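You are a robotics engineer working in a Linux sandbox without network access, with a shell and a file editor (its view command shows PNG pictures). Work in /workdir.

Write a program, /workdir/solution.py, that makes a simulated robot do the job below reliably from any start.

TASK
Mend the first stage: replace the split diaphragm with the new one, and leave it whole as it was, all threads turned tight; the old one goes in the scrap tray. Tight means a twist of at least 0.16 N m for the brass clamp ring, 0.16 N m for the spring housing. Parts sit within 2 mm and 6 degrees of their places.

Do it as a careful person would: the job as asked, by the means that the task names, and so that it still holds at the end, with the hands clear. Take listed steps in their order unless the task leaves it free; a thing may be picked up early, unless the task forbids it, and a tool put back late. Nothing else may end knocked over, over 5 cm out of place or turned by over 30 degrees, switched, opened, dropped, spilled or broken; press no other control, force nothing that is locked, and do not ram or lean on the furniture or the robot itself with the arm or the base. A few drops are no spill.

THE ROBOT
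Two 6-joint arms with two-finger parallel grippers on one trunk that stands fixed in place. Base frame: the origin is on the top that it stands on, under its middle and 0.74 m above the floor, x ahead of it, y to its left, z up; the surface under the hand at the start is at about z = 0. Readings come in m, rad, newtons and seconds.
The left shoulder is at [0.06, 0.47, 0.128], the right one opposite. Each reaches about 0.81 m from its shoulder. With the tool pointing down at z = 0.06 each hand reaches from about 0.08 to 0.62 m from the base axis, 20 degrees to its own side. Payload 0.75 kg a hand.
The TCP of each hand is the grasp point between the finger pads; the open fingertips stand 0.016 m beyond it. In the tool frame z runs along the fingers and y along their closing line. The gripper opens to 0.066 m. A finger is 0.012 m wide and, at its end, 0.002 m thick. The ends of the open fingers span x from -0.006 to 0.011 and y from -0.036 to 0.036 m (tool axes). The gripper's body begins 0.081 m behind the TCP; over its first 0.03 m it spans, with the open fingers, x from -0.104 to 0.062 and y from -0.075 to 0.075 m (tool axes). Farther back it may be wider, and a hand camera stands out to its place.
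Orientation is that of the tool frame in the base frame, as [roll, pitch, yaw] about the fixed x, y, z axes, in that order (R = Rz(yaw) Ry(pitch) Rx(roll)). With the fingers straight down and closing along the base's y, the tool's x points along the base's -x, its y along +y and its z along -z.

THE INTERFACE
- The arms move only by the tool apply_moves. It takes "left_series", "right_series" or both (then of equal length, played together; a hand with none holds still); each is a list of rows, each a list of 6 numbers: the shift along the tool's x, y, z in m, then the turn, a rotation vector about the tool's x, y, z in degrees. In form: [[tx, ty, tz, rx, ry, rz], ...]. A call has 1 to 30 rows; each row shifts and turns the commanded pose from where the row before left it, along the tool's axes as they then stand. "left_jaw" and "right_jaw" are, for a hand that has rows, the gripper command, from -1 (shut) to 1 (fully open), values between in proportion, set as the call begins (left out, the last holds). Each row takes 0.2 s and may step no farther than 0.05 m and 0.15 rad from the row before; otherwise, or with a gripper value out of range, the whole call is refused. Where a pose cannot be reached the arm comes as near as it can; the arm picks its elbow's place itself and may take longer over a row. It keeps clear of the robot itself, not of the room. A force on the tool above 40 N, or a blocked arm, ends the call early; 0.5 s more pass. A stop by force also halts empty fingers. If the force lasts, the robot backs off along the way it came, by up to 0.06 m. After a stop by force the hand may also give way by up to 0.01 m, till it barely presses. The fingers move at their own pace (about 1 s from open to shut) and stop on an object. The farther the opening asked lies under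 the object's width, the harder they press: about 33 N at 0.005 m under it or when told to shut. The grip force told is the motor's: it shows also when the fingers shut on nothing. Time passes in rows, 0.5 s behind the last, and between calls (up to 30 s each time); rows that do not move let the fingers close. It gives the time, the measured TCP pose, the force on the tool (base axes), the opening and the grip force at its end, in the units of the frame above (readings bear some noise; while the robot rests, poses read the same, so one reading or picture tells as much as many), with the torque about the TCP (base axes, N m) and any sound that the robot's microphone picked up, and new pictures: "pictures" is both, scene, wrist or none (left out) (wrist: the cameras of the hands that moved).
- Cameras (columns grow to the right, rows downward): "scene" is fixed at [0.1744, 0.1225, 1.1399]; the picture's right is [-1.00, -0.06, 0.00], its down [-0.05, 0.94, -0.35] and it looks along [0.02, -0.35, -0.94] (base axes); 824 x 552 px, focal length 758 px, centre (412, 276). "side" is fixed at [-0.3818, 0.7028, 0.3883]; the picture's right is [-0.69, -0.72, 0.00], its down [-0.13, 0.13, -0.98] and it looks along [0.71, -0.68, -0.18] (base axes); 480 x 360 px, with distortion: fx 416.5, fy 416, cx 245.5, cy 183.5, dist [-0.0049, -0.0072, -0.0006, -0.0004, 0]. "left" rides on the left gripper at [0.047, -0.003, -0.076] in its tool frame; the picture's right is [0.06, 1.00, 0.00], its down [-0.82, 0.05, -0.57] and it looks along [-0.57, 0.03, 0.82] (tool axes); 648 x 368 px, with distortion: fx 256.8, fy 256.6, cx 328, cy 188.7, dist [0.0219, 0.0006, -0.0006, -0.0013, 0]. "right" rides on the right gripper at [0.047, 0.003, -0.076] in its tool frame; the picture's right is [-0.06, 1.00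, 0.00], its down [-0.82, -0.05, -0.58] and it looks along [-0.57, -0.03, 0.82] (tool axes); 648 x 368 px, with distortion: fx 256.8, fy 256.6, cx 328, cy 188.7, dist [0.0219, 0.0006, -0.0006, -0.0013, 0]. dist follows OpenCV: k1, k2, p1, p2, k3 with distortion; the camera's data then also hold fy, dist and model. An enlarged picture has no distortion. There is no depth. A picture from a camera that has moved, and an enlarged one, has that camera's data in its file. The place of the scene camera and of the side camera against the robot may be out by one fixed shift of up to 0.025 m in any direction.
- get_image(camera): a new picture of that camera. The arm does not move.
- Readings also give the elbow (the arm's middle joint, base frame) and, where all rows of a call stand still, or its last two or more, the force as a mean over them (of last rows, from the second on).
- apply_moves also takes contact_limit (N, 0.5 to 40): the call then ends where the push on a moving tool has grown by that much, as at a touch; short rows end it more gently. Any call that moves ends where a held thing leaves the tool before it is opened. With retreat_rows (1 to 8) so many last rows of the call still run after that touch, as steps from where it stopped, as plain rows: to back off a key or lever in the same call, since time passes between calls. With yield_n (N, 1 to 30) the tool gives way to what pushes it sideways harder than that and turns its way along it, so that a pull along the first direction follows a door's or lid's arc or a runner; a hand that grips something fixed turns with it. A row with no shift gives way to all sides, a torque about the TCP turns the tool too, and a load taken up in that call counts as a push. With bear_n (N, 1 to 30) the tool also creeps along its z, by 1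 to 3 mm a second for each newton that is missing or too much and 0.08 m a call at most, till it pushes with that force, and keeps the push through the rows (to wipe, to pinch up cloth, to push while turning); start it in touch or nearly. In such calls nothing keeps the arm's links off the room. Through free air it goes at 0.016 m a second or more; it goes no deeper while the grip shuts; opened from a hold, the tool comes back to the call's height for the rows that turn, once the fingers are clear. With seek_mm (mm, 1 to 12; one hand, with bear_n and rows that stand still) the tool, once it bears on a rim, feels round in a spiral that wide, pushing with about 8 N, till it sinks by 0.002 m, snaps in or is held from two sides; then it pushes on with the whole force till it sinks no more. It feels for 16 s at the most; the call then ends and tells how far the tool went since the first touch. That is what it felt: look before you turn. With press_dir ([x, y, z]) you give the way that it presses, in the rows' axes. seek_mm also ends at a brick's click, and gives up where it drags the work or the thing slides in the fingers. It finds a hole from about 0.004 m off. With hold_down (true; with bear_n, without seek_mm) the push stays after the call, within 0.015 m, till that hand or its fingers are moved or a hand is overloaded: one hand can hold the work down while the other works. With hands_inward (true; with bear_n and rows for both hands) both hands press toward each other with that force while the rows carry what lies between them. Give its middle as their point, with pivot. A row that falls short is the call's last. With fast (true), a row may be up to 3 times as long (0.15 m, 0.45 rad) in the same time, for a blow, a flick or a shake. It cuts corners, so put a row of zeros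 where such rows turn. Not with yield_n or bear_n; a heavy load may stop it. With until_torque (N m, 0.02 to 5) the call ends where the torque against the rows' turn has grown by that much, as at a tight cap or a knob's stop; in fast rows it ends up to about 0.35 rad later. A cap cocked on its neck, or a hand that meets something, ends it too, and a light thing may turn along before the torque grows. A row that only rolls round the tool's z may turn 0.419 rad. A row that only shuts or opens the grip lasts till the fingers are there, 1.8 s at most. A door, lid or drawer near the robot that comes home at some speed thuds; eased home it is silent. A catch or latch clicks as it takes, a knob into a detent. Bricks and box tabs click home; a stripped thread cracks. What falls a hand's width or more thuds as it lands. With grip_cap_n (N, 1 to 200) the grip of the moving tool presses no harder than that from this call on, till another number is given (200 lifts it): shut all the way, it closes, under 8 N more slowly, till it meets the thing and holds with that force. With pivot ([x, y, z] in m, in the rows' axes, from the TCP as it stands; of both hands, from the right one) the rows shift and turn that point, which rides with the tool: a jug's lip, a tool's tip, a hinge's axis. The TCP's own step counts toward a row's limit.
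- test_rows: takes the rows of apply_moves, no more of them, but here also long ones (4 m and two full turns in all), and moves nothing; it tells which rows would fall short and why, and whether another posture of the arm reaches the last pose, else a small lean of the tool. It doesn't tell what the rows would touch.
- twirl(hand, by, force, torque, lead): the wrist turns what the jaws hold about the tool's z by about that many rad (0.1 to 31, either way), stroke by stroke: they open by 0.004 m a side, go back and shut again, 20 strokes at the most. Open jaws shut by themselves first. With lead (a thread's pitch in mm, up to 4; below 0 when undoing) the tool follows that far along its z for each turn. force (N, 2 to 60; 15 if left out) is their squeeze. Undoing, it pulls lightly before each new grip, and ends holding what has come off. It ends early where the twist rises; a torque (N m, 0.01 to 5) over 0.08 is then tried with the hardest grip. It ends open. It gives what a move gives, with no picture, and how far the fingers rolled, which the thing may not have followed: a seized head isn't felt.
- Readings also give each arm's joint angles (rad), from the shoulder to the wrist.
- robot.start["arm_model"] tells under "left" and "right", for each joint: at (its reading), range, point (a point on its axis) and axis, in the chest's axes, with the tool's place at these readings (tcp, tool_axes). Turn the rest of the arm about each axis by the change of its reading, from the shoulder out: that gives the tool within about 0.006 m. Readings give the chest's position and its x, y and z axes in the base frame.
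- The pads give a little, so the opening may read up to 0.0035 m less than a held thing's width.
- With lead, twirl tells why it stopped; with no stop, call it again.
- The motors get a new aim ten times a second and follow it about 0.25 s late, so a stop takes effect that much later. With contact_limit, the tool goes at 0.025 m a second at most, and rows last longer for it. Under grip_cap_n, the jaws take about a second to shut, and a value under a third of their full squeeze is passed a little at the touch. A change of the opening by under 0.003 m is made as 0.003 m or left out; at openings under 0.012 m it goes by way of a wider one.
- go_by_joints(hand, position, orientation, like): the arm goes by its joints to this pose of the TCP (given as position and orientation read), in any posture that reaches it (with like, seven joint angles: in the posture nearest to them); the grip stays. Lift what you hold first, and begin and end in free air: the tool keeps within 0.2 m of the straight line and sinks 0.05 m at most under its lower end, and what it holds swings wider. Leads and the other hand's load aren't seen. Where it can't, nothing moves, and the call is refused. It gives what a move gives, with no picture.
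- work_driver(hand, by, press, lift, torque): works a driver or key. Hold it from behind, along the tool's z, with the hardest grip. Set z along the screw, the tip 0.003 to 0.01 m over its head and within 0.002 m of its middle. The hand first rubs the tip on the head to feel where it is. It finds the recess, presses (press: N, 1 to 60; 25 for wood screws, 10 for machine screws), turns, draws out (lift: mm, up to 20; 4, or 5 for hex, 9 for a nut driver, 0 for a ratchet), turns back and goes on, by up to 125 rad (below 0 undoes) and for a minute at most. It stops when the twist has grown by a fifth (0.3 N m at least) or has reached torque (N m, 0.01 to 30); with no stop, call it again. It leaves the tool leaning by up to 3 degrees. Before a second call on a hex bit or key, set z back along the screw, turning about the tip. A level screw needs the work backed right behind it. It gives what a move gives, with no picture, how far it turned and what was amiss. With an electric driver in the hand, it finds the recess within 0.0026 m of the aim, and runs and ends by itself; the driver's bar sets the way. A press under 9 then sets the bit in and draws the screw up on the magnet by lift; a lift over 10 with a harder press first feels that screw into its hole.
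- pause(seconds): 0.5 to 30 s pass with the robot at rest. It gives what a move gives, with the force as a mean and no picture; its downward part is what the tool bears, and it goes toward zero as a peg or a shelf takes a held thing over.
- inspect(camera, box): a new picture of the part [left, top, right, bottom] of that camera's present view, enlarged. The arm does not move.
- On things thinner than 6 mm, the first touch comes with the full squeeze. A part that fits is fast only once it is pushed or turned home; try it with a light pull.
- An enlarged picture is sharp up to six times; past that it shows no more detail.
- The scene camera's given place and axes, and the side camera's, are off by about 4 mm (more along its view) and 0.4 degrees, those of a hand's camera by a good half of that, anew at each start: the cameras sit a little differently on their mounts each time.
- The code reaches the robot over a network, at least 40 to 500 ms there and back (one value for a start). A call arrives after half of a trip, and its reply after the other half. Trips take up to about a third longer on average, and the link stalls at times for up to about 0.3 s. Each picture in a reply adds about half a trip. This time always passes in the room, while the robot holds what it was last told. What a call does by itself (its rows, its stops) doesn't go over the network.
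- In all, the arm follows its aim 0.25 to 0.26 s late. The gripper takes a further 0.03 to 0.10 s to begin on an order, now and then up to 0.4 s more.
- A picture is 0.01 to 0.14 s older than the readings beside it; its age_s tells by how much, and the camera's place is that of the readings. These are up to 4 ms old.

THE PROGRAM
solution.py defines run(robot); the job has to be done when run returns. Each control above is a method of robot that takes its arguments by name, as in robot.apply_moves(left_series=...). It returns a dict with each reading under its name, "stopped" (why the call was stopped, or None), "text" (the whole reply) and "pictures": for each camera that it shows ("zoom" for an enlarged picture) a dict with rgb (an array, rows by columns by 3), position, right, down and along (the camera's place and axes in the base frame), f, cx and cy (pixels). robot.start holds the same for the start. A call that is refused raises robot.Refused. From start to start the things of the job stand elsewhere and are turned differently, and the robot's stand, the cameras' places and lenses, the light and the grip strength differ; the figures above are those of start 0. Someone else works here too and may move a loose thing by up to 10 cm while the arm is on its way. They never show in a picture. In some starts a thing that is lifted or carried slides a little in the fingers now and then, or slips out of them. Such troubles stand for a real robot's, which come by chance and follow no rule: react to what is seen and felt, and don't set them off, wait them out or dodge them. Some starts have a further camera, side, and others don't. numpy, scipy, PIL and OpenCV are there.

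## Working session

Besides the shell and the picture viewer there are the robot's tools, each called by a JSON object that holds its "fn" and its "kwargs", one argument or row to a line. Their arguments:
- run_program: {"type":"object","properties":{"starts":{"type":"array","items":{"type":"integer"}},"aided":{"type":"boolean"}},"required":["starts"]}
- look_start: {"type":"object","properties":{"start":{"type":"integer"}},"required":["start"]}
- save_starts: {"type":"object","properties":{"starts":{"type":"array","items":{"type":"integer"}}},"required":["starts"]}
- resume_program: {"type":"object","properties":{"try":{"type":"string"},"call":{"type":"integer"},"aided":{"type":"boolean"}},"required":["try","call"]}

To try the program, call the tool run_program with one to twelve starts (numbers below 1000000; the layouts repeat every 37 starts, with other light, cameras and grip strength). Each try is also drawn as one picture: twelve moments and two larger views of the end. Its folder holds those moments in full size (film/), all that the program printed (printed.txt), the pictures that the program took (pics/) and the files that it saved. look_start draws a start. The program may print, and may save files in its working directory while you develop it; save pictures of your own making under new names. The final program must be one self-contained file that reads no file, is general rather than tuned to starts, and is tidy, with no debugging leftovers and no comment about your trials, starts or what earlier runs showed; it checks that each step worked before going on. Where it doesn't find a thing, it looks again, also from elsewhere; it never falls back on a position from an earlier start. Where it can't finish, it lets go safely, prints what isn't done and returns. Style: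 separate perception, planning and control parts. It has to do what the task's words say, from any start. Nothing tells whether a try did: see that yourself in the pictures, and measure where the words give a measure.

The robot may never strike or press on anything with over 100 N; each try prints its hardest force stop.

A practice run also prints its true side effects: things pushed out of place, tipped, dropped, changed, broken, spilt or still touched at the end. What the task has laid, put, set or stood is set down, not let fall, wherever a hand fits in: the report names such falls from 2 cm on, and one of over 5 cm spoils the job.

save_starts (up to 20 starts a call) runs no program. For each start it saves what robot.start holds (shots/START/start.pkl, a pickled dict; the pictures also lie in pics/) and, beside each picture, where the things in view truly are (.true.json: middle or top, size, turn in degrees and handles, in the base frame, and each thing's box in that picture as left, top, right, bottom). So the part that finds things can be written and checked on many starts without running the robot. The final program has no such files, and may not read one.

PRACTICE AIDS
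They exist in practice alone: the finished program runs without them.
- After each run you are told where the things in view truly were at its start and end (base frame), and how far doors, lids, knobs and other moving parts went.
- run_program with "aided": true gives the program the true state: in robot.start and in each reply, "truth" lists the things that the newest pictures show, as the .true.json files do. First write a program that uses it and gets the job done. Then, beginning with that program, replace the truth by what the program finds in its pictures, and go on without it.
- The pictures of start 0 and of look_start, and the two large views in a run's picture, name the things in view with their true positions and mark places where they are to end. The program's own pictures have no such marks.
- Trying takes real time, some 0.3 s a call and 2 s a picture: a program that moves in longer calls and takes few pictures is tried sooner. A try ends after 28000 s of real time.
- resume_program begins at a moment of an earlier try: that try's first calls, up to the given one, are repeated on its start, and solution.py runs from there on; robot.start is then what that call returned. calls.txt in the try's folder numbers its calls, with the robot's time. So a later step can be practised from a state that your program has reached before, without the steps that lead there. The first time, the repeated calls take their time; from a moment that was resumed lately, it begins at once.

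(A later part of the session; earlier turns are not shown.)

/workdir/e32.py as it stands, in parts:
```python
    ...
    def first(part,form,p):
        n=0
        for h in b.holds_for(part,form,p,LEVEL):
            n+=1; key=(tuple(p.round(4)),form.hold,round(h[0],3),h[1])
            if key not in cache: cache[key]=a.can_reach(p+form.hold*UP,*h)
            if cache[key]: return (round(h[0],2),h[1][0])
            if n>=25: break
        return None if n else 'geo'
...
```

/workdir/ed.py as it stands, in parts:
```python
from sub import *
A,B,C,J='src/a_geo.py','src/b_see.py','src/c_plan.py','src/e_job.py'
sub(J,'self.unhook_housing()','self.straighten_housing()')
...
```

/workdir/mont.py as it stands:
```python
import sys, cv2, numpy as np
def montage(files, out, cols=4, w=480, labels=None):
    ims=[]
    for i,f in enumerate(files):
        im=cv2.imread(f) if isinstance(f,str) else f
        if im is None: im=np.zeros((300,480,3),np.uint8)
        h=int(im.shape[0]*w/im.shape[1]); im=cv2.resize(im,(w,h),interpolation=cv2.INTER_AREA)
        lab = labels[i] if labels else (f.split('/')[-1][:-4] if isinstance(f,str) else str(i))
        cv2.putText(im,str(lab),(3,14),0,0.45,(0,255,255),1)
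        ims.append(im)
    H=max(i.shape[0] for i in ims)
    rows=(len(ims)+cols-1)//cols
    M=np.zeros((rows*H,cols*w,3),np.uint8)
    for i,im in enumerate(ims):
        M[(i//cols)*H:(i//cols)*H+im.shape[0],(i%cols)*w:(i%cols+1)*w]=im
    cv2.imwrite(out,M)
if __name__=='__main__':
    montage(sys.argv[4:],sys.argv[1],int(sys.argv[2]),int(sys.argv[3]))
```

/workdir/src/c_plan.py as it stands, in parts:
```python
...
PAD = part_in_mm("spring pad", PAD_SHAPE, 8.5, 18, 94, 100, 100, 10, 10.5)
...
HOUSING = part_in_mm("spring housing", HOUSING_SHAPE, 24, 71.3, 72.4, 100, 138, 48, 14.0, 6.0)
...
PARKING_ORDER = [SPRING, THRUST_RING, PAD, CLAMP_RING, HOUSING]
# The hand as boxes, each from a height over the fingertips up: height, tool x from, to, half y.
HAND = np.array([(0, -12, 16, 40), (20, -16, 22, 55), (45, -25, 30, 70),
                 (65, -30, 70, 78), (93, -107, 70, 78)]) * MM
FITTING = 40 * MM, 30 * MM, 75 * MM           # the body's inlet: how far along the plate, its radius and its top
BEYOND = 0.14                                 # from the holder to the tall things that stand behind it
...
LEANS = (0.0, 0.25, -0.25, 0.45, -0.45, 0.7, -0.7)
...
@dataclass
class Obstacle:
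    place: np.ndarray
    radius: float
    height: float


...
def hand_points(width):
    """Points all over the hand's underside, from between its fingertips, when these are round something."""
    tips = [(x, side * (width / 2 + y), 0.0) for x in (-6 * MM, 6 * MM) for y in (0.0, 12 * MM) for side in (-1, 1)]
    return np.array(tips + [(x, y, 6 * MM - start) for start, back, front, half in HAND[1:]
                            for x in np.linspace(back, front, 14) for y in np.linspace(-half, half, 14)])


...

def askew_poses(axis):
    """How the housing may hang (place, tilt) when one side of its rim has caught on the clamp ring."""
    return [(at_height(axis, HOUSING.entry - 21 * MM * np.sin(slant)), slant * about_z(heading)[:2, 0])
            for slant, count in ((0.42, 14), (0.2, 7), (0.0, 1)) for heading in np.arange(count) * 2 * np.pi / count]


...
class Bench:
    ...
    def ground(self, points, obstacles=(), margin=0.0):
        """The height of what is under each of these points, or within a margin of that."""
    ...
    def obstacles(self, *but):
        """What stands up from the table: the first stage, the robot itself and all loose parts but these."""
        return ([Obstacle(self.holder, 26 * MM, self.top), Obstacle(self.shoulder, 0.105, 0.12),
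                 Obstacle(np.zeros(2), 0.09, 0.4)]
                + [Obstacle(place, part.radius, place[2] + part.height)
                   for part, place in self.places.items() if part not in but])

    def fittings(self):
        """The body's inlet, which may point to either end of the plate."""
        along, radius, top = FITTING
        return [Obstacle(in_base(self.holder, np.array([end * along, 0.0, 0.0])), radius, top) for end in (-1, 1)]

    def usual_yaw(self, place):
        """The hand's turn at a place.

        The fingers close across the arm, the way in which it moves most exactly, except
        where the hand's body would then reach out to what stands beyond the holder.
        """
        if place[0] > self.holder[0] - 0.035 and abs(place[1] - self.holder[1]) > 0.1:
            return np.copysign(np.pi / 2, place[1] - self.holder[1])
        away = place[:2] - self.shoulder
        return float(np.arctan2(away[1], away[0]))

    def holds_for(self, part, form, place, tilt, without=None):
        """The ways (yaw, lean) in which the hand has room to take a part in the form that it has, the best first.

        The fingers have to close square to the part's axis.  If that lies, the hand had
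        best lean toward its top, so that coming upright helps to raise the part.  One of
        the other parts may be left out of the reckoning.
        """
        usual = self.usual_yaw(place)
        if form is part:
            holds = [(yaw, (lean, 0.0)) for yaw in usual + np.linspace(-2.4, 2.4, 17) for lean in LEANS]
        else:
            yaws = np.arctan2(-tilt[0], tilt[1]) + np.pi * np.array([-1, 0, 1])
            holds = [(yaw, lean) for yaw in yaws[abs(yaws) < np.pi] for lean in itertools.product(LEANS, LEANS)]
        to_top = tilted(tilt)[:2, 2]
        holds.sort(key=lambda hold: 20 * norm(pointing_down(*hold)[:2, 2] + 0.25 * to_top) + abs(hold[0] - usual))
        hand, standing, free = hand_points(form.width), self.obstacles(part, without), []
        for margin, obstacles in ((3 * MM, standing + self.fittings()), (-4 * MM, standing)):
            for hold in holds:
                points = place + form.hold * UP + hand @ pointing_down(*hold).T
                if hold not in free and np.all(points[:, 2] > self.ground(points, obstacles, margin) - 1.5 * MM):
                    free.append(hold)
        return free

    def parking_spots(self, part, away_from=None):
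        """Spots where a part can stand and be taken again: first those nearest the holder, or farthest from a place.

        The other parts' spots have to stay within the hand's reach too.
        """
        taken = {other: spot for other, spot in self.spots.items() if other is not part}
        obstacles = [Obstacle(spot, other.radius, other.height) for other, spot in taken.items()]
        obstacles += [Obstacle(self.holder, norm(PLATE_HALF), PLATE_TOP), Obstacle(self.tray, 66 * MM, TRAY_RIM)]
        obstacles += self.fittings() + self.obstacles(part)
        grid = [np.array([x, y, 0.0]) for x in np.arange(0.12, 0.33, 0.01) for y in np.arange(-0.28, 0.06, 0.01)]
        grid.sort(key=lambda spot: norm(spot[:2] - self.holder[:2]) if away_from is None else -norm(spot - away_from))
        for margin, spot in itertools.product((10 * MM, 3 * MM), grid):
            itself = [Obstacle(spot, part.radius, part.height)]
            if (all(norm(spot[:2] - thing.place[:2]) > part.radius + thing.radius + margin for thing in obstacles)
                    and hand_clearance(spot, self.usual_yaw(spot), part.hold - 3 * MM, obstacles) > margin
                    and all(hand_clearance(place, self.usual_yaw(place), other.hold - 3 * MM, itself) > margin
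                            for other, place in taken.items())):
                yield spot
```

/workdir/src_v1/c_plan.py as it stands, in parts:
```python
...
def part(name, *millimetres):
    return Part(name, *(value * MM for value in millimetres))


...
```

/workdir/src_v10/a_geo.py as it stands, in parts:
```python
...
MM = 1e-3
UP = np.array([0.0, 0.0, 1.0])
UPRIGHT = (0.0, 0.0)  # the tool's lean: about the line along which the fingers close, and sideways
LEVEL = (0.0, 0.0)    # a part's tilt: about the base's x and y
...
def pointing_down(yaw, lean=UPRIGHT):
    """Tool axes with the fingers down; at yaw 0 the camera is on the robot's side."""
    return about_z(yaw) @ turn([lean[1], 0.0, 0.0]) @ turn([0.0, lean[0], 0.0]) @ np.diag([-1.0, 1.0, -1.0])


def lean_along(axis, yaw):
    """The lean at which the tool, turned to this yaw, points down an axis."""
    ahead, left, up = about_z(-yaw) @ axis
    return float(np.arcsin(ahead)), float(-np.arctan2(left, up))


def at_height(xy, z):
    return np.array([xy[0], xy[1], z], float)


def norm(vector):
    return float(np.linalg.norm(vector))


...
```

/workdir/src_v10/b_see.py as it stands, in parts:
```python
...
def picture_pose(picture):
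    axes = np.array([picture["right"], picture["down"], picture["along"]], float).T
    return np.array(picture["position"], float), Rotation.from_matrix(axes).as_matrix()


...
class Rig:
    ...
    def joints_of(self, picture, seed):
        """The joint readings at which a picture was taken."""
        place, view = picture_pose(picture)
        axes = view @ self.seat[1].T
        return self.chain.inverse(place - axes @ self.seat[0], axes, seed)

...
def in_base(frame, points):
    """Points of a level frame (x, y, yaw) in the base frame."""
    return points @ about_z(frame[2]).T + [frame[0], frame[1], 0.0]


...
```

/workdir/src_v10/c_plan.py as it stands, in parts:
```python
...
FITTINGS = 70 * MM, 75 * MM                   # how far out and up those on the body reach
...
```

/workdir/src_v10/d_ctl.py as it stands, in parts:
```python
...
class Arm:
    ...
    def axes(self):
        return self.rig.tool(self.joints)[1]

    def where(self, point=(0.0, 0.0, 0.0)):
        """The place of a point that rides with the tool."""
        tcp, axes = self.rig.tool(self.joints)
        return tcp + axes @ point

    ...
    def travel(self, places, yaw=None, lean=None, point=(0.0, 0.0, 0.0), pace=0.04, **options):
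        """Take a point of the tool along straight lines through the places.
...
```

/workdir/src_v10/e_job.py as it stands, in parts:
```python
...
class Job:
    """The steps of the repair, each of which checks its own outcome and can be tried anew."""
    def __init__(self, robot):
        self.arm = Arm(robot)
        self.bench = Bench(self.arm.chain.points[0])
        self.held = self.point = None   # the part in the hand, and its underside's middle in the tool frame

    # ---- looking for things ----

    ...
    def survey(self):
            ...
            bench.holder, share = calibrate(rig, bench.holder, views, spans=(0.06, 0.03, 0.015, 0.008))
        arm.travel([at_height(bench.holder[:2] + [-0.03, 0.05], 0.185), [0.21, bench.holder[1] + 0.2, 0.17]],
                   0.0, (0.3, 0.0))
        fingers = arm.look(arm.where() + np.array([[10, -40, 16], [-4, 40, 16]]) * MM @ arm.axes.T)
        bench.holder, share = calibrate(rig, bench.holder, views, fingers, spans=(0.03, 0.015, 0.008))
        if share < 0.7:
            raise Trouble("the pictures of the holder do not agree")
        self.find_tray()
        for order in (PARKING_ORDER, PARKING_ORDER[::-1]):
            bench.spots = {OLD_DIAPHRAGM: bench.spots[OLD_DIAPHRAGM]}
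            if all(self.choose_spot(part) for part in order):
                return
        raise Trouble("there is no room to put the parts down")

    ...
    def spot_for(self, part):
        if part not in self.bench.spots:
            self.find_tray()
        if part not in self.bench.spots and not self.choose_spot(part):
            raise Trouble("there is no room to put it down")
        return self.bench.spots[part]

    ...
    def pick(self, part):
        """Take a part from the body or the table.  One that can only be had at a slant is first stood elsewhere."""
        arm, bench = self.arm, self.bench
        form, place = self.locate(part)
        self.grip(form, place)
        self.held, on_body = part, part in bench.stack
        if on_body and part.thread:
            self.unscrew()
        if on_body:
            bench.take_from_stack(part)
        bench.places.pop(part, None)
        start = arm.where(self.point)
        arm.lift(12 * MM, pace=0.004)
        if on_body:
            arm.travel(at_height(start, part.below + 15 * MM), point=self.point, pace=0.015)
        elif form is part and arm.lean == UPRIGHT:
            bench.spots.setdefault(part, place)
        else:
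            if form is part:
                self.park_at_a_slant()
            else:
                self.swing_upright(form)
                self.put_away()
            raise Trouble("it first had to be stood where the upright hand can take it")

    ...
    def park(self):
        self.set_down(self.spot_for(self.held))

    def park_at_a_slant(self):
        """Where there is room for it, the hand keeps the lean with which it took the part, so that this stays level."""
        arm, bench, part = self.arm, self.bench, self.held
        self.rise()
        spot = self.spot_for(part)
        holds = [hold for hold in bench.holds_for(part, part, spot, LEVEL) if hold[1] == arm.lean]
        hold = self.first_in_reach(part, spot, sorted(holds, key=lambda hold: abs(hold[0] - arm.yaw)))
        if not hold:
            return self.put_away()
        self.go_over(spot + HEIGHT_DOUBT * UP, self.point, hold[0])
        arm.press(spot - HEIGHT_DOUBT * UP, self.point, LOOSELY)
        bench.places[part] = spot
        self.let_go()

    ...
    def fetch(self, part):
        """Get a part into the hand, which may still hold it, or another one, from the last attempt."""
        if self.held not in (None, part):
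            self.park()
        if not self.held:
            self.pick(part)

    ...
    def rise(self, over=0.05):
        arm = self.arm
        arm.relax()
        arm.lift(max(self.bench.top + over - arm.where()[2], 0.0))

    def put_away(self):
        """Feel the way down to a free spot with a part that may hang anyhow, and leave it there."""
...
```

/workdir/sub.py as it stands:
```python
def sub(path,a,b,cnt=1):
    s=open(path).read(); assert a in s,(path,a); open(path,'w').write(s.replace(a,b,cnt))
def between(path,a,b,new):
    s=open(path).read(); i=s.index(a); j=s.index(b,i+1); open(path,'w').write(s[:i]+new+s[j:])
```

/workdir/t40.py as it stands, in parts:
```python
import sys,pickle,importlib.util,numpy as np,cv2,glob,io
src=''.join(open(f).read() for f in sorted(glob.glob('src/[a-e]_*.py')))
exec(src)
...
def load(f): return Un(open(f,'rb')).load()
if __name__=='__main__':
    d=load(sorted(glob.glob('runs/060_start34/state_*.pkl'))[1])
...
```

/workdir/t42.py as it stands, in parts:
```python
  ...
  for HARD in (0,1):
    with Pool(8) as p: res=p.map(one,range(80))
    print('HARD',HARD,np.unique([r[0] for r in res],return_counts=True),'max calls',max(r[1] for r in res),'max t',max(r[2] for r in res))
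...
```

```bash
cd /workdir && cut -c1-260 runs/061_start33/out.txt | head -70; python3 - <<'EOF'
import pickle
d=pickle.load(open('/workdir/runs/060_start33/log.pkl','rb'))[0][2]['arm_model']['right']
print(d['range'],d['at'])
EOF
```

```text
spots {'split diaphragm': array([ 0.291, -0.116,  0.004]), 'spring with its guide': array([ 0.17, -0.17,  0.  ]), 'thrust ring': array([ 0.16, -0.12,  0.  ]), 'spring pad': array([ 0.19, -0.08,  0.  ]), 'clamp ring': array([ 0.19, -0.03,  0.  ]), 'spring housi
== mark 47 stage stage 1
  travel [270.0, -120.0, 260.0] yaw 0.0 now 0.0 lean (np.float64(0.5333333333333334), 0.0) (-0.5, 0.0) joints [0.84 0.4  1.01 0.37 2.09 1.03]
!! #48 MOVED first stage body [0.263, -0.338, 0.045] -76.0 -> [0.259, -0.337, 0.045] -73.0
#48 go_over.t.travel t=125 tips=[ 263.3 -119.2  243.4] tilt=[-0.1 31.2] j6=1.05 F=[-9, -10, -6] Tz=-0.07 w=65.7 
  #49 outline [[0.116, -0.135, 5.94]] | scrap [305, -124, 0] y-97 t0 ; first [259, -337, 0] y-73 t0 ; spring [129, -141, -15] y-79 t105
  #50 fit search.sight_lying_housing.fit_best spring housi d=[10.1 -0.4 -0.2] at [ 152.1 -145.2   16.3] tilt=[34.4 97.6] share=0.31 | spring [129, -141, -15] y-79 t105 ; first [259, -337, 0] y-73 t0
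  #50 fit search.sight_lying_housing.fit_best spring housi d=[ 6.1 -9.2  0.6] at [ 148.7 -152.1   17.1] tilt=[ 28.2 103.4] share=0.25 | spring [129, -141, -15] y-79 t105 ; first [259, -337, 0] y-73 t0
  #50 fit search.sight_lying_housing.fit_best spring housi d=[11.9  2.3  0.2] at [ 153.2 -144.2   16.7] tilt=[37.9 95.6] share=0.35 | spring [129, -141, -15] y-79 t105 ; first [259, -337, 0] y-73 t0
  #50 fit search.sight_lying_housing.fit_best spring housi d=[ 5.8 -9.7 -0.3] at [ 148.9 -150.7   16.2] tilt=[ 25.9 103.6] share=0.26 | spring [129, -141, -15] y-79 t105 ; first [259, -337, 0] y-73 t0
  #50 fit search.sight_lying_housing.fit_best spring housi d=[ 8.8 -5.5 -0. ] at [ 149.3 -153.8   16.5] tilt=[50.1 91.4] share=0.48 | spring [129, -141, -15] y-79 t105 ; first [259, -337, 0] y-73 t0
  #50 fit search.sight_lying_housing.fit_best spring housi d=[ 7.6 -7.5 -0.3] at [ 151.  -146.6   16.2] tilt=[ 18.1 103.5] share=0.19 | spring [129, -141, -15] y-79 t105 ; first [259, -337, 0] y-73 t0
  #50 fit search.sight_lying_housing.fit_best spring housi d=[ 8.8 -4.   0.7] at [ 148.3 -154.    17.2] tilt=[57.5 89.1] share=0.38 | spring [129, -141, -15] y-79 t105 ; first [259, -337, 0] y-73 t0
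HOLD (np.float64(2.64038820688891), (-0.25, 0.0))
  travel [[149.0, -154.0, 163.0], [149.0, -154.0, 68.0]] yaw 2.64038820688891 now -0.0 lean (-0.25, 0.0) (np.float64(0.5333333333333334), 0.0) joints [0.84 0.42 0.99 0.38 2.09 1.05]
#52 go_over.t.travel t=131 tips=[ 145.  -155.3   68.8] tilt=[ 6.7 12.3] j6=-1.58 F=[0, 0, 5] Tz=0.07 w=65.7 
  #53 fit pick.locate.sight spring housi d=[0.7 4.1 0.2] at [ 150.  -149.7   16.7] tilt=[48.4 92.7] share=0.59 | spring [129, -141, -15] y-79 t105 ; first [259, -337, 0] y-73 t0
  travel [150.0, -150.0, 19.0] yaw None now 2.63 lean None (-0.25, 0.0) joints [ 1.15 -0.    2.1   0.21  1.06 -1.58]
#54 grip.t.travel t=133 tips=[ 147.3 -147.    18.4] tilt=[ 7.  12.6] j6=-1.65 F=[0, -1, 4] Tz=0.0 w=43.7 
#55 grip.approach.step t=134 tips=[ 147.1 -148.6   14. ] tilt=[ 6.7 12.5] j6=-1.64 F=[0, -1, 4] Tz=0.06 w=43.7 
#56 grip.approach.step t=135 tips=[ 146.8 -148.    11.2] tilt=[ 6.7 12.5] j6=-1.64 F=[2, 0, 4] Tz=0.11 w=43.7 
#57 grip.shut.set_jaws t=137 tips=[ 145.7 -148.    10.2] tilt=[ 6.6 12.8] j6=-1.65 F=[-1, -3, 1] Tz=-0.1 w=29.8 
#58 grip.shut.set_jaws t=138 tips=[ 145.7 -148.    10.2] tilt=[ 6.6 12.8] j6=-1.65 F=[-1, -3, 1] Tz=-0.08 w=29.8 
#59 fetch.pick.lift t=140 p=[ 149.  -148.2   27.5] tilt=[ 6.4 12.8] j6=-1.63 F=[0, 0, -8] Tz=-0.02 w=29.8 
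#60 pick.swing_upright.lift t=143 p=[ 148.  -147.8   77.5] tilt=[ 6.6 13. ] j6=-1.57 F=[2, 4, -5] Tz=0.03 w=29.5 
#61 pick.swing_upright.set_jaws t=144 p=[ 148.4 -147.8   77.8] tilt=[ 6.5 12.8] j6=-1.57 F=[0, 1, -6] Tz=-0.06 w=29.1 
#62 put_away.rise.relax t=145 p=[ 148.5 -147.5   77.8] tilt=[ 6.7 12.9] j6=-1.57 F=[0, 3, -1] Tz=-0.03 w=29.1 
#63 put_away.rise.lift t=147 p=[ 146.5 -147.2  177.3] tilt=[ 6.4 13.2] j6=-1.48 F=[1, 1, -7] Tz=-0.03 w=29.1 
  travel [[310.0, -10.0, 158.0], [310.0, -10.0, 10.0]] yaw 1.5707963267948966 now 2.65 lean (0.0, 0.0) (-0.25, 0.0) joints [ 1.16 -0.09  1.83  0.18  1.41 -1.48]
Trying to take off the spring housing: a pose is out of the arm's reach.
== mark 63 trouble stage 1
#64 recover.rise.relax t=148 p=[ 147.8 -146.3  176.8] tilt=[ 6.7 12.9] j6=-1.48 F=[2, 6, 1] Tz=0.04 w=29.1 
#65 recover.rise.lift t=149 p=[ 148.5 -146.2  178.4] tilt=[ 6.6 12.7] j6=-1.47 F=[0, 2, -6] Tz=-0.02 w=29.1 
  travel [[310.0, -10.0, 164.0], [310.0, -10.0, 25.0]] yaw 1.5707963267948966 now 2.63 lean (0.0, 0.0) (0.0, 0.0) joints [ 1.16 -0.08  1.83  0.18  1.41 -1.47]
#66 go_over.t.travel t=153 p=[310.4   2.1  70. ] tilt=[ 4.4 -1. ] j6=-0.46 F=[0, -1, 0] Tz=-0.02 w=29.5 stops so far: 1, the hardest at 42 N | stopped in row 17 (right hand): the force on the tool passed its limit at 42 N (the readings are from after the stop)
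#67 go_over.t.travel t=154 p=[310.3   1.7  70.2] tilt=[ 4.3 -0.9] j6=-0.46 F=[-1, -1, 0] Tz=-0.05 w=29.5 stops so far: 1, the hardest at 42 N
Trying to take off the spring housing: the arm stopped: stopped in row 17 (right hand): the force on the tool passed its limit at 42 N (the readings are from after the stop); the commanded pose is now the measured one.
== mark 67 trouble stage 1
#68 recover.rise.relax t=155 p=[314.5   0.3  70.4] tilt=[ 4.8 -0.6] j6=-0.47 F=[6, 12, -2] Tz=-0.01 w=29.5 stops so far: 1, the hardest at 42 N
#69 recover.rise.lift t=157 p=[312.8   0.4 187.9] tilt=[ 6.2 -0.5] j6=-0.48 F=[-9, -14, -9] Tz=0.01 w=29.5 stops so far: 1, the hardest at 42 N
  travel [310.0, -10.0, 25.0] yaw 1.5707963267948966 now 1.6 lean (0.0, 0.0) (0.0, 0.0) joints [ 1.06  0.61  0.77 -0.03  1.68 -0.48]
#70 go_over.t.travel t=160 p=[311.1   8.5  65.2] tilt=[ 5.8 -2.1] j6=-0.45 F=[6, 20, 32] Tz=-0.05 w=29.5 stops so far: 1, the hardest at 42 N
  #71 fit set_down.sight_in_hand.fit_best spring housi d=[ 1.  -8.5  0.6] at [312.1  -0.   67.3] tilt=[ 5.6 -1.3] share=0.10 | spring [319, -20, -5] y121 t48 ; first [259, -337, 0] y-73 t0
  #71 fit set_down.sight_in_hand.fit_best spring housi d=[ 0.7  7.2 -1. ] at [311.8  15.7  65.6] tilt=[13.8 -4.8] share=0.24 | spring [319, -20, -5] y121 t48 ; first [259, -337, 0] y-73 t0
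  #71 fit set_down.sight_in_hand.fit_best spring housi d=[-6.6 -6.6  0. ] at [304.5   1.9  66.7] tilt=[-2.2 -2.1] share=0.00 | spring [319, -20, -5] y121 t48 ; first [259, -337, 0] y-73 t0
  #71 fit set_down.sight_in_hand.fit_best spring housi d=[-6.8 -8.   2.4] at [304.3   0.5  61.6] tilt=[ 6.6 -1.4] share=0.25 | spring [319, -20, -5] y121 t48 ; first [259, -337, 0] y-73 t0
  #71 fit set_down.sight_in_hand.fit_best spring housi d=[-3.6 11.5 -2.1] at [307.5  20.   57.1] tilt=[13.9  0.4] share=0.22 | spring [319, -20, -5] y121 t48 ; first [259, -337, 0] y-73 t0
  #71 fit set_down.sight_in_hand.fit_best spring housi d=[-1.4  0.9  0.5] at [309.7   9.4  59.6] tilt=[-0.9 -1.5] share=0.27 | spring [319, -20, -5] y121 t48 ; first [259, -337, 0] y-73 t0
#72 put_away.rise.relax t=162 p=[310.9   8.2  64.9] tilt=[ 5.8 -2.2] j6=-0.45 F=[0, 10, 22] Tz=-0.05 w=29.5 stops so far: 1, the hardest at 42 N
#73 put_away.rise.lift t=164 p=[316.7  -3.4 136.4] tilt=[-0.  -0.2] j6=-0.44 F=[-8, -13, -6] Tz=0.03 w=29.5 stops so far: 1, the hardest at 42 N
  travel [[310.0, -10.0, 158.0], [310.0, -10.0, 10.0]] yaw 1.5707963267948966 now 1.56 lean (0.0, 0.0) (0.0, 0.0) joints [ 1.07  0.68  0.82 -0.08  1.66 -0.44]
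Trying to take off the spring housing: a pose is out of the arm's reach.
== mark 73 trouble stage 1
#74 recover.rise.relax t=165 p=[317.9  -3.6 138.9] tilt=[ 0.1 -0.1] j6=-0.44 F=[1, 3, 0] Tz=-0.02 w=29.5 stops so far: 1, the hardest at 42 N
#75 recover.rise.lift t=167 p=[318.4  -2.1 178. ] tilt=[ 0.1 -0.1] j6=-0.45 F=[-9, -16, -9] Tz=0.04 w=29.5 stops so far: 1, the hardest at 42 N
GAVE UP take off the spring housing
== mark 75 gaveup stage 1
#76 put_away.rise.relax t=167 p=[318.5  -1.8 177.7] tilt=[0.2 0. ] j6=-0.44 F=[2, 5, 0] Tz=-0.05 w=29.5 stops so far: 1, the hardest at 42 N
#77 put_away.rise.lift t=168 p=[318.6  -2.  179.8] tilt=[0.2 0. ] j6=-0.44 F=[-9, -17, -8] Tz=0.02 w=29.5 stops so far: 1, the hardest at 42 N
  travel [[310.0, -10.0, 158.0], [310.0, -10.0, 10.0]] yaw 1.5707963267948966 now 1.56 lean (0.0, 0.0) (0.0, 0.0) joints [ 1.07  0.75  0.54 -0.07  1.86 -0.44]
Traceback (most recent call last):
  File "solution.py", line 1847, in run
    try: main(r)
         ~~~~^^^
  File "solution.py", line 1883, in main
    go_on(job,1,1)
    ~~~~~^^^^^^^^^
  File "solution.py", line 1837, in go_on
    job.withdraw(); job.arm.robot.get_image(camera='scene')
    ~~~~~~~~~~~~^^
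[[-3.05433, 3.05433], [-1.81514, 1.22173], [0.0, 0.0], [0.03491, 3.10669], [-3.05433, 3.05433], [-1.8326, 2.19911], [-3.05433, 3.05433]] [0.07697, -0.04014, 0.0, 1.53432, -0.00175, 1.65806, 0.074]
```

```bash
cd /workdir && python3 - <<'EOF'
import json,glob,numpy as np
calls=[l.split() for l in open('runs/059_start30/calls.txt') if l[0].isdigit()]
pc=[c for c in calls if c[3] in('inspect','get_image')]
fs=[f for f in sorted(glob.glob('runs/059_start30/pics/*.json')) if not f.split('/')[-1].startswith('000')]
print(len(pc),len(fs))
for c,f in zip(pc,fs):
    if 470<float(c[1])<640:
        d=json.load(open(f)); print(c[0],c[1],f.split('/')[-1],np.round(d['position'],3),np.round(d['along'],2),round(d['f']))
print(' '.join(f"{c[0]}:{c[1]}{c[3][0]}" for c in calls if 490<float(c[1])<580))
EOF
```

```text
91 91
346 470.4 390_right.json [ 0.221 -0.117  0.334] [ 0.61 -0.03 -0.79] 257
348 473.3 392_zoom.json [ 0.263 -0.171  0.346] [ 0.16 -0.04 -0.99] 628
349 475.0 393_zoom.json [ 0.263 -0.171  0.345] [ 0.16 -0.04 -0.99] 1553
350 475.3 394_zoom.json [ 0.263 -0.171  0.345] [ 0.16 -0.04 -0.99] 1558
351 475.6 395_zoom.json [ 0.263 -0.171  0.345] [ 0.16 -0.04 -0.99] 1548
354 479.7 398_zoom.json [ 0.104 -0.107  0.131] [ 0.08 -0.15 -0.99] 1169
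369 500.0 414_zoom.json [ 0.238 -0.333  0.221] [ 0.48  0.33 -0.81] 492
370 500.2 415_zoom.json [ 0.238 -0.333  0.221] [ 0.48  0.33 -0.81] 952
392 526.7 438_zoom.json [ 0.243 -0.329  0.223] [ 0.48  0.32 -0.81] 508
393 526.8 439_zoom.json [ 0.243 -0.329  0.223] [ 0.48  0.32 -0.81] 932
414 552.7 461_zoom.json [ 0.145 -0.212  0.121] [ 0.22  0.54 -0.82] 1065
422 564.3 469_zoom.json [ 0.242 -0.328  0.226] [ 0.48  0.33 -0.82] 506
423 564.4 470_zoom.json [ 0.242 -0.328  0.226] [ 0.48  0.33 -0.82] 942
437 580.1 485_zoom.json [ 0.241 -0.331  0.215] [ 0.5   0.34 -0.79] 512
438 580.4 486_zoom.json [ 0.241 -0.331  0.216] [ 0.5   0.34 -0.79] 1044
442 584.7 490_zoom.json [ 0.115 -0.304  0.142] [ 0.22  0.53 -0.82] 924
451 596.1 499_zoom.json [ 0.245 -0.326  0.228] [ 0.48  0.31 -0.82] 513
452 596.3 500_zoom.json [ 0.245 -0.326  0.228] [ 0.48  0.31 -0.82] 647
467 613.0 516_zoom.json [ 0.242 -0.329  0.247] [ 0.49  0.33 -0.81] 545
468 613.1 517_zoom.json [ 0.242 -0.329  0.247] [ 0.49  0.33 -0.81] 928
472 618.0 521_zoom.json [ 0.192 -0.103  0.172] [ 0.23  0.52 -0.82] 560
481 630.6 531_zoom.json [ 0.24  -0.334  0.269] [ 0.49  0.32 -0.81] 568
482 630.7 532_zoom.json [ 0.24  -0.334  0.269] [ 0.49  0.32 -0.81] 324
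362:490.1a 363:490.2t 364:492.6a 365:493.4a 366:494.3a 367:496.5a 368:499.9a 369:500.0i 370:500.2i 371:503.5a 372:505.3a 373:506.4a 374:507.4a 375:508.4a 376:509.4a 377:510.4a 378:511.6a 379:512.6a 380:513.8a 381:514.8a 382:516.0a 383:517.2a 384:518.2a 385:519.6a 386:520.8a 387:521.8a 388:522.8a 389:524.0a 390:525.2a 391:526.6a 392:526.7i 393:526.8i 394:529.1a 395:530.1a 396:533.4a 397:534.8a 398:536.0a 399:537.1a 400:538.3a 401:539.3a 402:540.3a 403:541.3a 404:542.3a 405:543.1a 406:544.5a 407:545.7a 408:546.9a 409:547.8a 410:548.6a 411:550.8a 412:550.9t 413:552.6a 414:552.7i 415:554.4a 416:556.0a 417:557.2a 418:558.5a 419:560.2a 420:561.6a 421:564.2a 422:564.3i 423:564.4i 424:566.6a 425:568.0a 426:569.2a 427:570.4a 428:571.6a 429:572.6a 430:573.7a 431:574.7a 432:575.7a 433:576.5a 434:577.5a 435:578.6a
```

```bash
cd /workdir && P=runs/059_start30/pics; python3 mont.py pics/m.png 3 500 $P/398_zoom.png $P/414_zoom.png $P/415_zoom.png $P/438_zoom.png $P/439_zoom.png $P/461_zoom.png $P/469_zoom.png $P/470_zoom.png $P/486_zoom.png; awk '$1>=352 && $1<=370' runs/059_start30/calls.txt | tr '\n' ';'
```

```text
352 476.0 s test_rows;353 479.6 s apply_moves;354 479.7 s inspect;355 480.9 s apply_moves;356 482.1 s apply_moves;357 483.1 s apply_moves;358 484.1 s apply_moves;359 485.3 s apply_moves;360 486.9 s apply_moves;361 487.6 s apply_moves;362 490.1 s apply_moves;363 490.2 s test_rows;364 492.6 s apply_moves;365 493.4 s apply_moves;366 494.3 s apply_moves;367 496.5 s apply_moves;368 499.9 s apply_moves;369 500.0 s inspect;370 500.2 s inspect;
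```

View /workdir/pics/m.png

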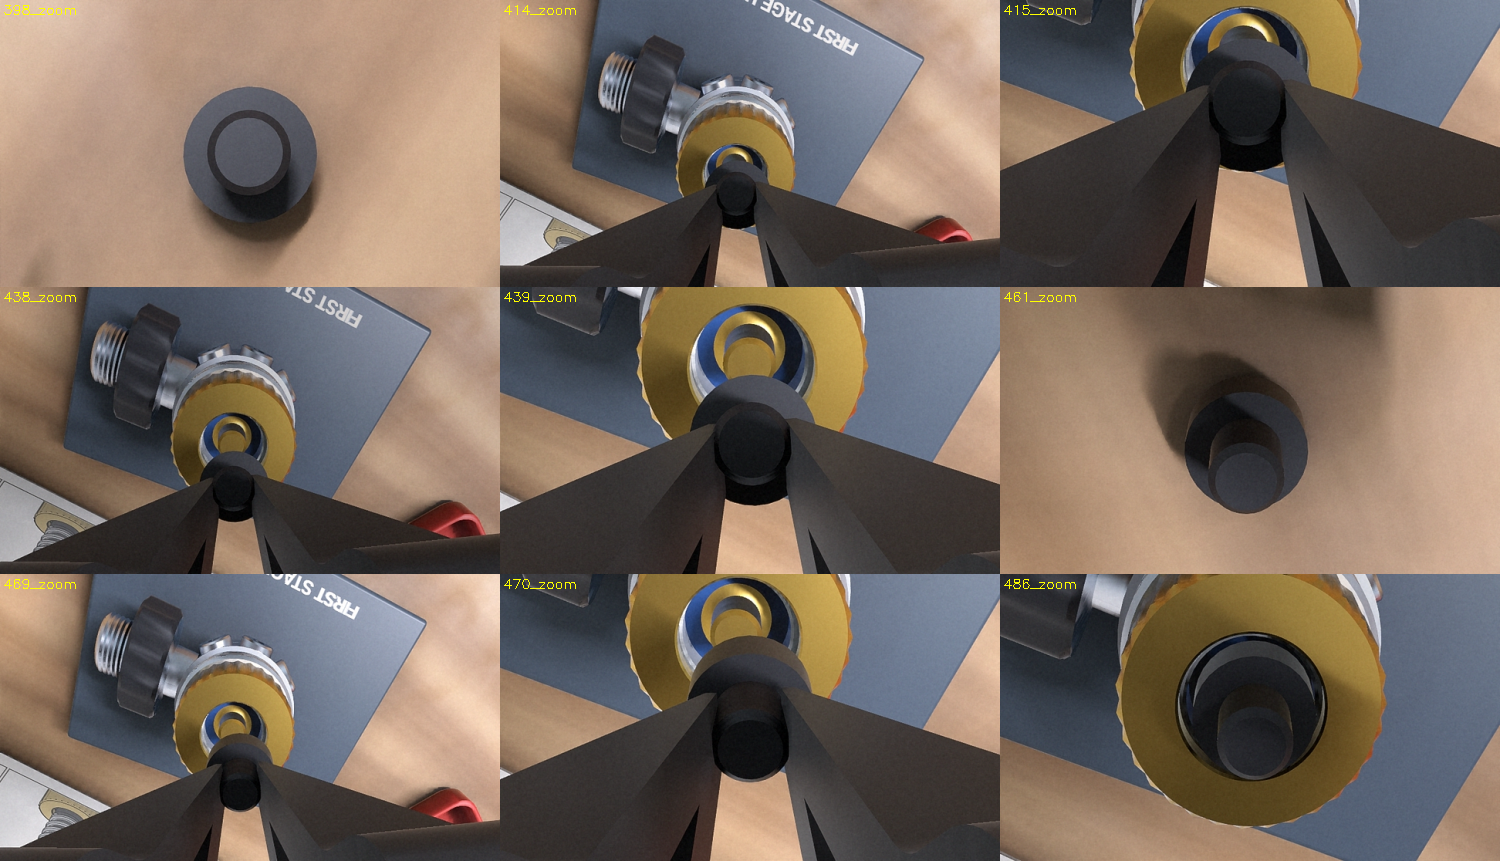

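```bash
cd /workdir && grep -n "== mark" runs/060_start30/out.txt | tail -5; cat > t43.py <<'EOF'
import json,sys
exec(open('t40.py').read().split("if __name__")[0].replace("src/[a-e]",sys.argv[1]+"/[a-e]"))
d=[load(f) for f in sorted(glob.glob('runs/060_start30/state_*.pkl'))]; d=[x for x in d if x['stage']==10][0]
class Rb:
    Refused=Exception
    def __init__(s):
        s.start=dict(d['start']); s.start['pictures']={'right':dict(s.start['pictures']['right'],rgb=np.zeros((368,648,3),np.uint8))}
job=Job(Rb()); a=job.arm; b=job.bench; vars(b).update(d['bench']); a.rig.errors=d['errors']
print(b.holder,b.tray,[p.name for p in b.stack],{p.name:s.round(3) for p,s in b.spots.items()})
pic=json.load(open('runs/059_start30/pics/398_zoom.json'))
a.joints=a.rig.joints_of(pic,d['arm']['joints']); print('hover',a.where(PAD.tips),a.yaw,lean_along(-a.axes[:,2],a.yaw),a.joints)
lean=min(LEANS,key=lambda l:abs(l-lean_along(-a.axes[:,2],a.yaw)[0]))
b.places.pop(PAD); spot=b.spots[PAD]
holds=[h for h in b.holds_for(PAD,PAD,spot,LEVEL) if h[1]==(lean,0.0)]
print([round(h[0],2) for h in holds])
h=sorted(holds,key=lambda h:abs(h[0]-a.yaw))[0]; print(h)
pts=spot+PAD.hold*UP+hand_points(PAD.width)@pointing_down(*h).T
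low=pts[pts[:,2]<0.03]; print('low',(low.min(0)*1e3).round(),(low.max(0)*1e3).round())
for m in (0.003,0,-0.004,0.01): print(m,(pts[:,2]-b.ground(pts,b.obstacles(PAD),m)).min())
EOF
python3 t43.py src_v10
```

```text
253:== mark 248 stage stage 8
281:== mark 276 stage stage 9
347:== mark 341 stage stage 10
379:== mark 373 stage stage 11
412:== mark 406 stage stage 12
[ 0.28222816 -0.30512595  4.85517339] [ 0.31190654 -0.12013999  4.38      ] ['new diaphragm', 'thrust ring', 'clamp ring'] {'split diaphragm': array([ 0.302, -0.12 ,  0.004]), 'spring with its guide': array([ 0.13, -0.26,  0.  ]), 'spring pad': array([ 0.17, -0.16,  0.  ]), 'spring housing': array([ 0.21, -0.06,  0.  ])}
hover [ 0.10150757 -0.10533961  0.02958764] -0.9436691690026366 (0.45315851733968676, 0.0017290159252335226) [1.23764048 0.062202   2.24486105 0.61272845 0.65486911 1.7037759 ]
[np.float64(3.33), np.float64(3.63), np.float64(0.03), np.float64(2.43), np.float64(-0.27), np.float64(-0.57), np.float64(-0.87), np.float64(-1.17)]
(np.float64(-0.8698960911095572), (0.45, 0.0))
low [ 124. -211.    8.] [ 225. -120.   29.]
0.003 0.00789020679533262
0 0.00789020679533262
-0.004 0.00789020679533262
0.01 0.00789020679533262
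```

```bash
cd /workdir && cat > t44.py <<'EOF'
import json,sys
exec(open('t40.py').read().split("if __name__")[0])
ims=[]
for s in (0,1,2,3,4,5,6,7,8,9):
    try: st=pickle.load(open(f'shots/{s}/start.pkl','rb'))
    except Exception: continue
    for cam in ('side',):
        if cam not in st['pictures']: continue
        p=st['pictures'][cam]; pos,ax=picture_pose(p)
        for hand in ('left','right'):
            tcp=np.array(st[hand+'_position']); R=Rotation.from_euler('xyz',st[hand+'_orientation']).as_matrix()
            K=3; im=cv2.resize(p['rgb'][:,:,::-1],None,fx=K,fy=K,interpolation=cv2.INTER_CUBIC)
            def pr(q):
                l=(tcp+R@q-pos)@ax; return (np.array([l[0]/l[2]*p['f']+p['cx'],l[1]/l[2]*p['f']+p['cy']])*K).astype(int)
            for z,col in ((93,(0,255,0)),(135,(0,0,255))):
                c=[pr(np.array([x,y,16-z])*MM) for x,y in ((-107,-78),(70,-78),(70,78),(-107,78))]
                cv2.polylines(im,[np.array(c)],True,col,1)
            m=pr(np.array([0,0,-0.08])); h=int(0.2*p['f']*K/np.linalg.norm(tcp-pos))
            if h<m[0]<im.shape[1]-h//2 and h//2<m[1]<im.shape[0]-h//2: ims.append(cv2.resize(im[max(m[1]-h,0):m[1]+h,m[0]-h:m[0]+h],(400,400)))
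from mont import montage
montage(ims[:8],'pics/m.png',4,400)
EOF
python3 t44.py
```

```text
(no output)
```

View /workdir/pics/m.png

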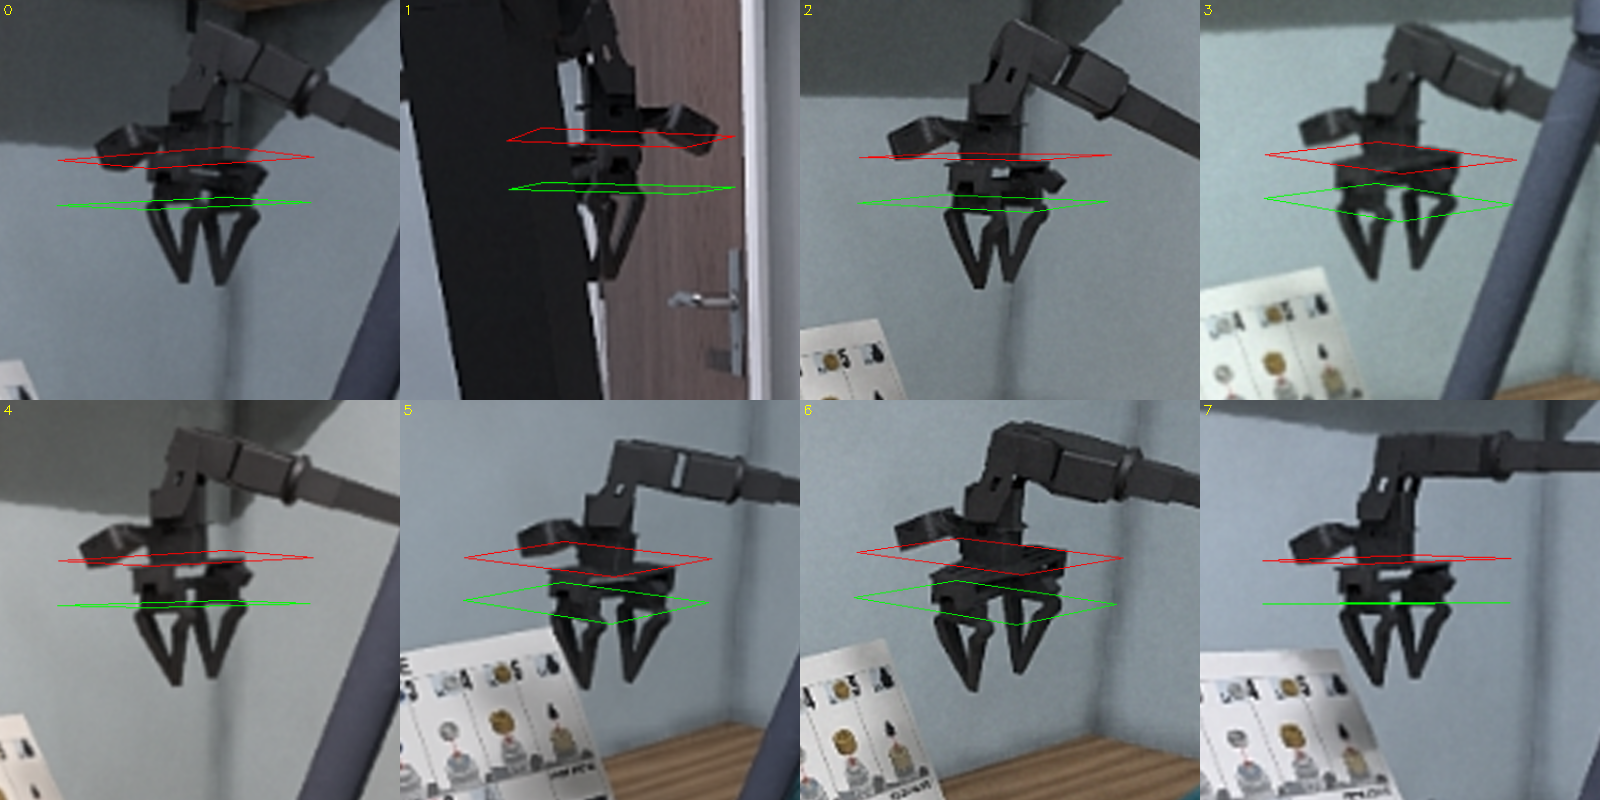

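```bash
cd /workdir && python3 - <<'EOF'
from sub import *
p='src/c_plan.py'
sub(p,"""HAND = np.array([(0, -12, 16, 40), (20, -16, 22, 55), (45, -25, 30, 70),
                 (65, -30, 70, 78), (93, -107, 70, 78)]) * MM""","""HAND = np.array([(0, -12, 16, 40), (20, -16, 22, 55), (45, -25, 30, 70), (65, -30, 70, 78),
                 (93, -107, 70, 78), (125, -120, 40, 35), (170, -120, 40, 35)]) * MM""")
sub(p,'''"""Points all over the hand's underside, from between its fingertips, when these are round something."""''',
'''"""Points all over the hand, from between its fingertips, when these are round something."""''')
sub(p,"class Obstacle:","class Obstacle:")
sub(p,'''def askew_poses(axis):''','''def parking_orders():
    """Orders in which the parts may be given their spots, the usual one first."""
    return [order[first:] + order[:first] for first in range(len(PARKING_ORDER))
            for order in (PARKING_ORDER, PARKING_ORDER[::-1])]


def askew_poses(axis):''')
p='src/e_job.py'
sub(p,"for order in (PARKING_ORDER, PARKING_ORDER[::-1]):","for order in parking_orders():")
sub(p,"""        self.held = self.point = None   # the part in the hand, and its underside's middle in the tool frame
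""","""        self.held = self.point = None   # the part in the hand, and its underside's middle in the tool frame
        self.awry = False               # whether it hangs otherwise than the upright hand would have taken it
""")
sub(p,"""        self.held, on_body = part, part in bench.stack
""","""        self.held, self.awry, on_body = part, form is not part or arm.lean != UPRIGHT, part in bench.stack
""")
sub(p,"        elif form is part and arm.lean == UPRIGHT:\n","        elif not self.awry:\n")
sub(p,"""        if self.held not in (None, part):
            self.park()
""","""        if self.held and self.awry:
            self.put_away()
        if self.held not in (None, part):
            self.park()
""")
sub(p,"""        self.rise()
        spot, longest = self.spot_for(part), part.tips + part.height * UP
        arm.travel([at_height(spot, bench.top + 20 * MM), spot + 10 * MM * UP], bench.usual_yaw(spot), UPRIGHT, longest)
""","""        self.awry = True
        self.rise()
        spot, longest = self.spot_for(part), part.tips + part.height * UP
        arm.travel([at_height((bench.axis + spot[:2]) / 2, bench.top + 20 * MM), spot + (HOUSING.height + 10 * MM) * UP,
                    spot + 10 * MM * UP], bench.usual_yaw(spot), UPRIGHT, longest)
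""")
EOF
python3 t43.py src; sed -i 's/orders=\[PARKING_ORDER,PARKING_ORDER\[::-1\]\].*/orders=parking_orders()/; s/range(80)/range(200)/' t42.py; time python3 t42.py
```

```text
[ 0.28222816 -0.30512595  4.85517339] [ 0.31190654 -0.12013999  4.38      ] ['new diaphragm', 'thrust ring', 'clamp ring'] {'split diaphragm': array([ 0.302, -0.12 ,  0.004]), 'spring with its guide': array([ 0.13, -0.26,  0.  ]), 'spring pad': array([ 0.17, -0.16,  0.  ]), 'spring housing': array([ 0.21, -0.06,  0.  ])}
hover [ 0.10150757 -0.10533961  0.02958764] -0.9436691690026366 (0.45315851733968676, 0.0017290159252335226) [1.23764048 0.062202   2.24486105 0.61272845 0.65486911 1.7037759 ]
[np.float64(3.33), np.float64(3.63), np.float64(0.03), np.float64(-0.27), np.float64(-0.57), np.float64(-0.87)]
(np.float64(-0.8698960911095572), (0.45, 0.0))
low [ 124. -211.    8.] [ 225. -120.   29.]
0.003 -0.034542658913379085
0 -0.034542658913379085
-0.004 0.0059774606924913876
0.01 -0.034542658913379085
HARD 0 (array([0, 1]), array([199,   1])) max calls 54 max t 2.6705739498138428
[[15.0, -26.0], [17.0, -22.0], [19.0, -18.0], [18.0, -13.0], [21.0, -7.0]] max y 0.04000000000000026 share y>-.05 0.2562814070351759
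HARD 1 (array([-1,  0,  1,  2,  6,  9]), array([  4, 176,  15,   3,   1,   1])) max calls 991 max t 37.55705904960632
[[13.0, -23.0], [16.0, -19.0], [17.0, -15.0], [17.0, -9.0], [24.0, -4.0]] max y 0.04000000000000026 share y>-.05 0.6988636363636364
real	1m5.492s
user	2m5.142s
sys	0m1.146s
```

```bash
cd /workdir && python3 - <<'EOF'
from sub import *
p='src/c_plan.py'
between(p,"    def fittings(self):","    def usual_yaw","")
sub(p,"FITTING = 40 * MM, 30 * MM, 75 * MM           # the body's inlet: how far along the plate, its radius and its top",
"""FITTINGS = 30 * MM, 75 * MM                   # how far out and up the body's ports and its inlet's wheel reach
INLET = 40 * MM                               # from the body to that wheel, toward the plate's right end""")
sub(p,"""        return ([Obstacle(self.holder, 26 * MM, self.top), Obstacle(self.shoulder, 0.105, 0.12),
                 Obstacle(np.zeros(2), 0.09, 0.4)]
""","""        inlet = in_base(self.holder, np.array([-np.copysign(INLET, np.sin(self.holder[2])), 0.0, 0.0]))
        return ([Obstacle(self.holder, 26 * MM, self.top), Obstacle(self.holder, *FITTINGS), Obstacle(inlet, *FITTINGS),
                 Obstacle(self.shoulder, 0.105, 0.12), Obstacle(np.zeros(2), 0.09, 0.4)]
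""")
sub(p,"""        hand, standing, free = hand_points(form.width), self.obstacles(part, without), []
        for margin, obstacles in ((3 * MM, standing + self.fittings()), (-4 * MM, standing)):
            for hold in holds:
                points = place + form.hold * UP + hand @ pointing_down(*hold).T
                if hold not in free and np.all(points[:, 2] > self.ground(points, obstacles, margin) - 1.5 * MM):
                    free.append(hold)
""","""        hand, obstacles, free = hand_points(form.width), self.obstacles(part, without), []
        for margin, hold in itertools.product((3 * MM, -4 * MM), holds):
            points = place + form.hold * UP + hand @ pointing_down(*hold).T
            if hold not in free and np.all(points[:, 2] > self.ground(points, obstacles, margin) - 1.5 * MM):
                free.append(hold)
""")
sub(p,"""        obstacles += self.fittings() + self.obstacles(part)
""","""        obstacles += self.obstacles(part)
""")
EOF
python3 t43.py src | tail -7; time python3 t42.py
```

```text
[np.float64(-0.27), np.float64(3.33), np.float64(3.63), np.float64(0.03), np.float64(-0.57)]
(np.float64(-0.569896091109557), (0.45, 0.0))
low [ 135. -217.    8.] [ 217. -111.   29.]
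0.003 -0.009542658913379076
0 -0.009542658913379076
-0.004 0.00789020679533262
0.01 -0.034542658913379085
HARD 0 (array([0, 1]), array([198,   2])) max calls 44 max t 3.3909013271331787
[[16.0, -25.0], [19.0, -21.0], [17.0, -22.0], [18.0, -15.0], [21.0, -8.0]] max y 0.04000000000000026 share y>-.05 0.18181818181818182
HARD 1 (array([-1,  0,  1,  2,  4]), array([  1, 184,  12,   2,   1])) max calls 448 max t 9.88994836807251
[[15.0, -20.0], [16.0, -19.0], [17.0, -14.0], [17.0, -8.0], [24.0, -4.0]] max y 0.04000000000000026 share y>-.05 0.7119565217391305
real	0m43.790s
user	1m21.233s
sys	0m1.090s
```

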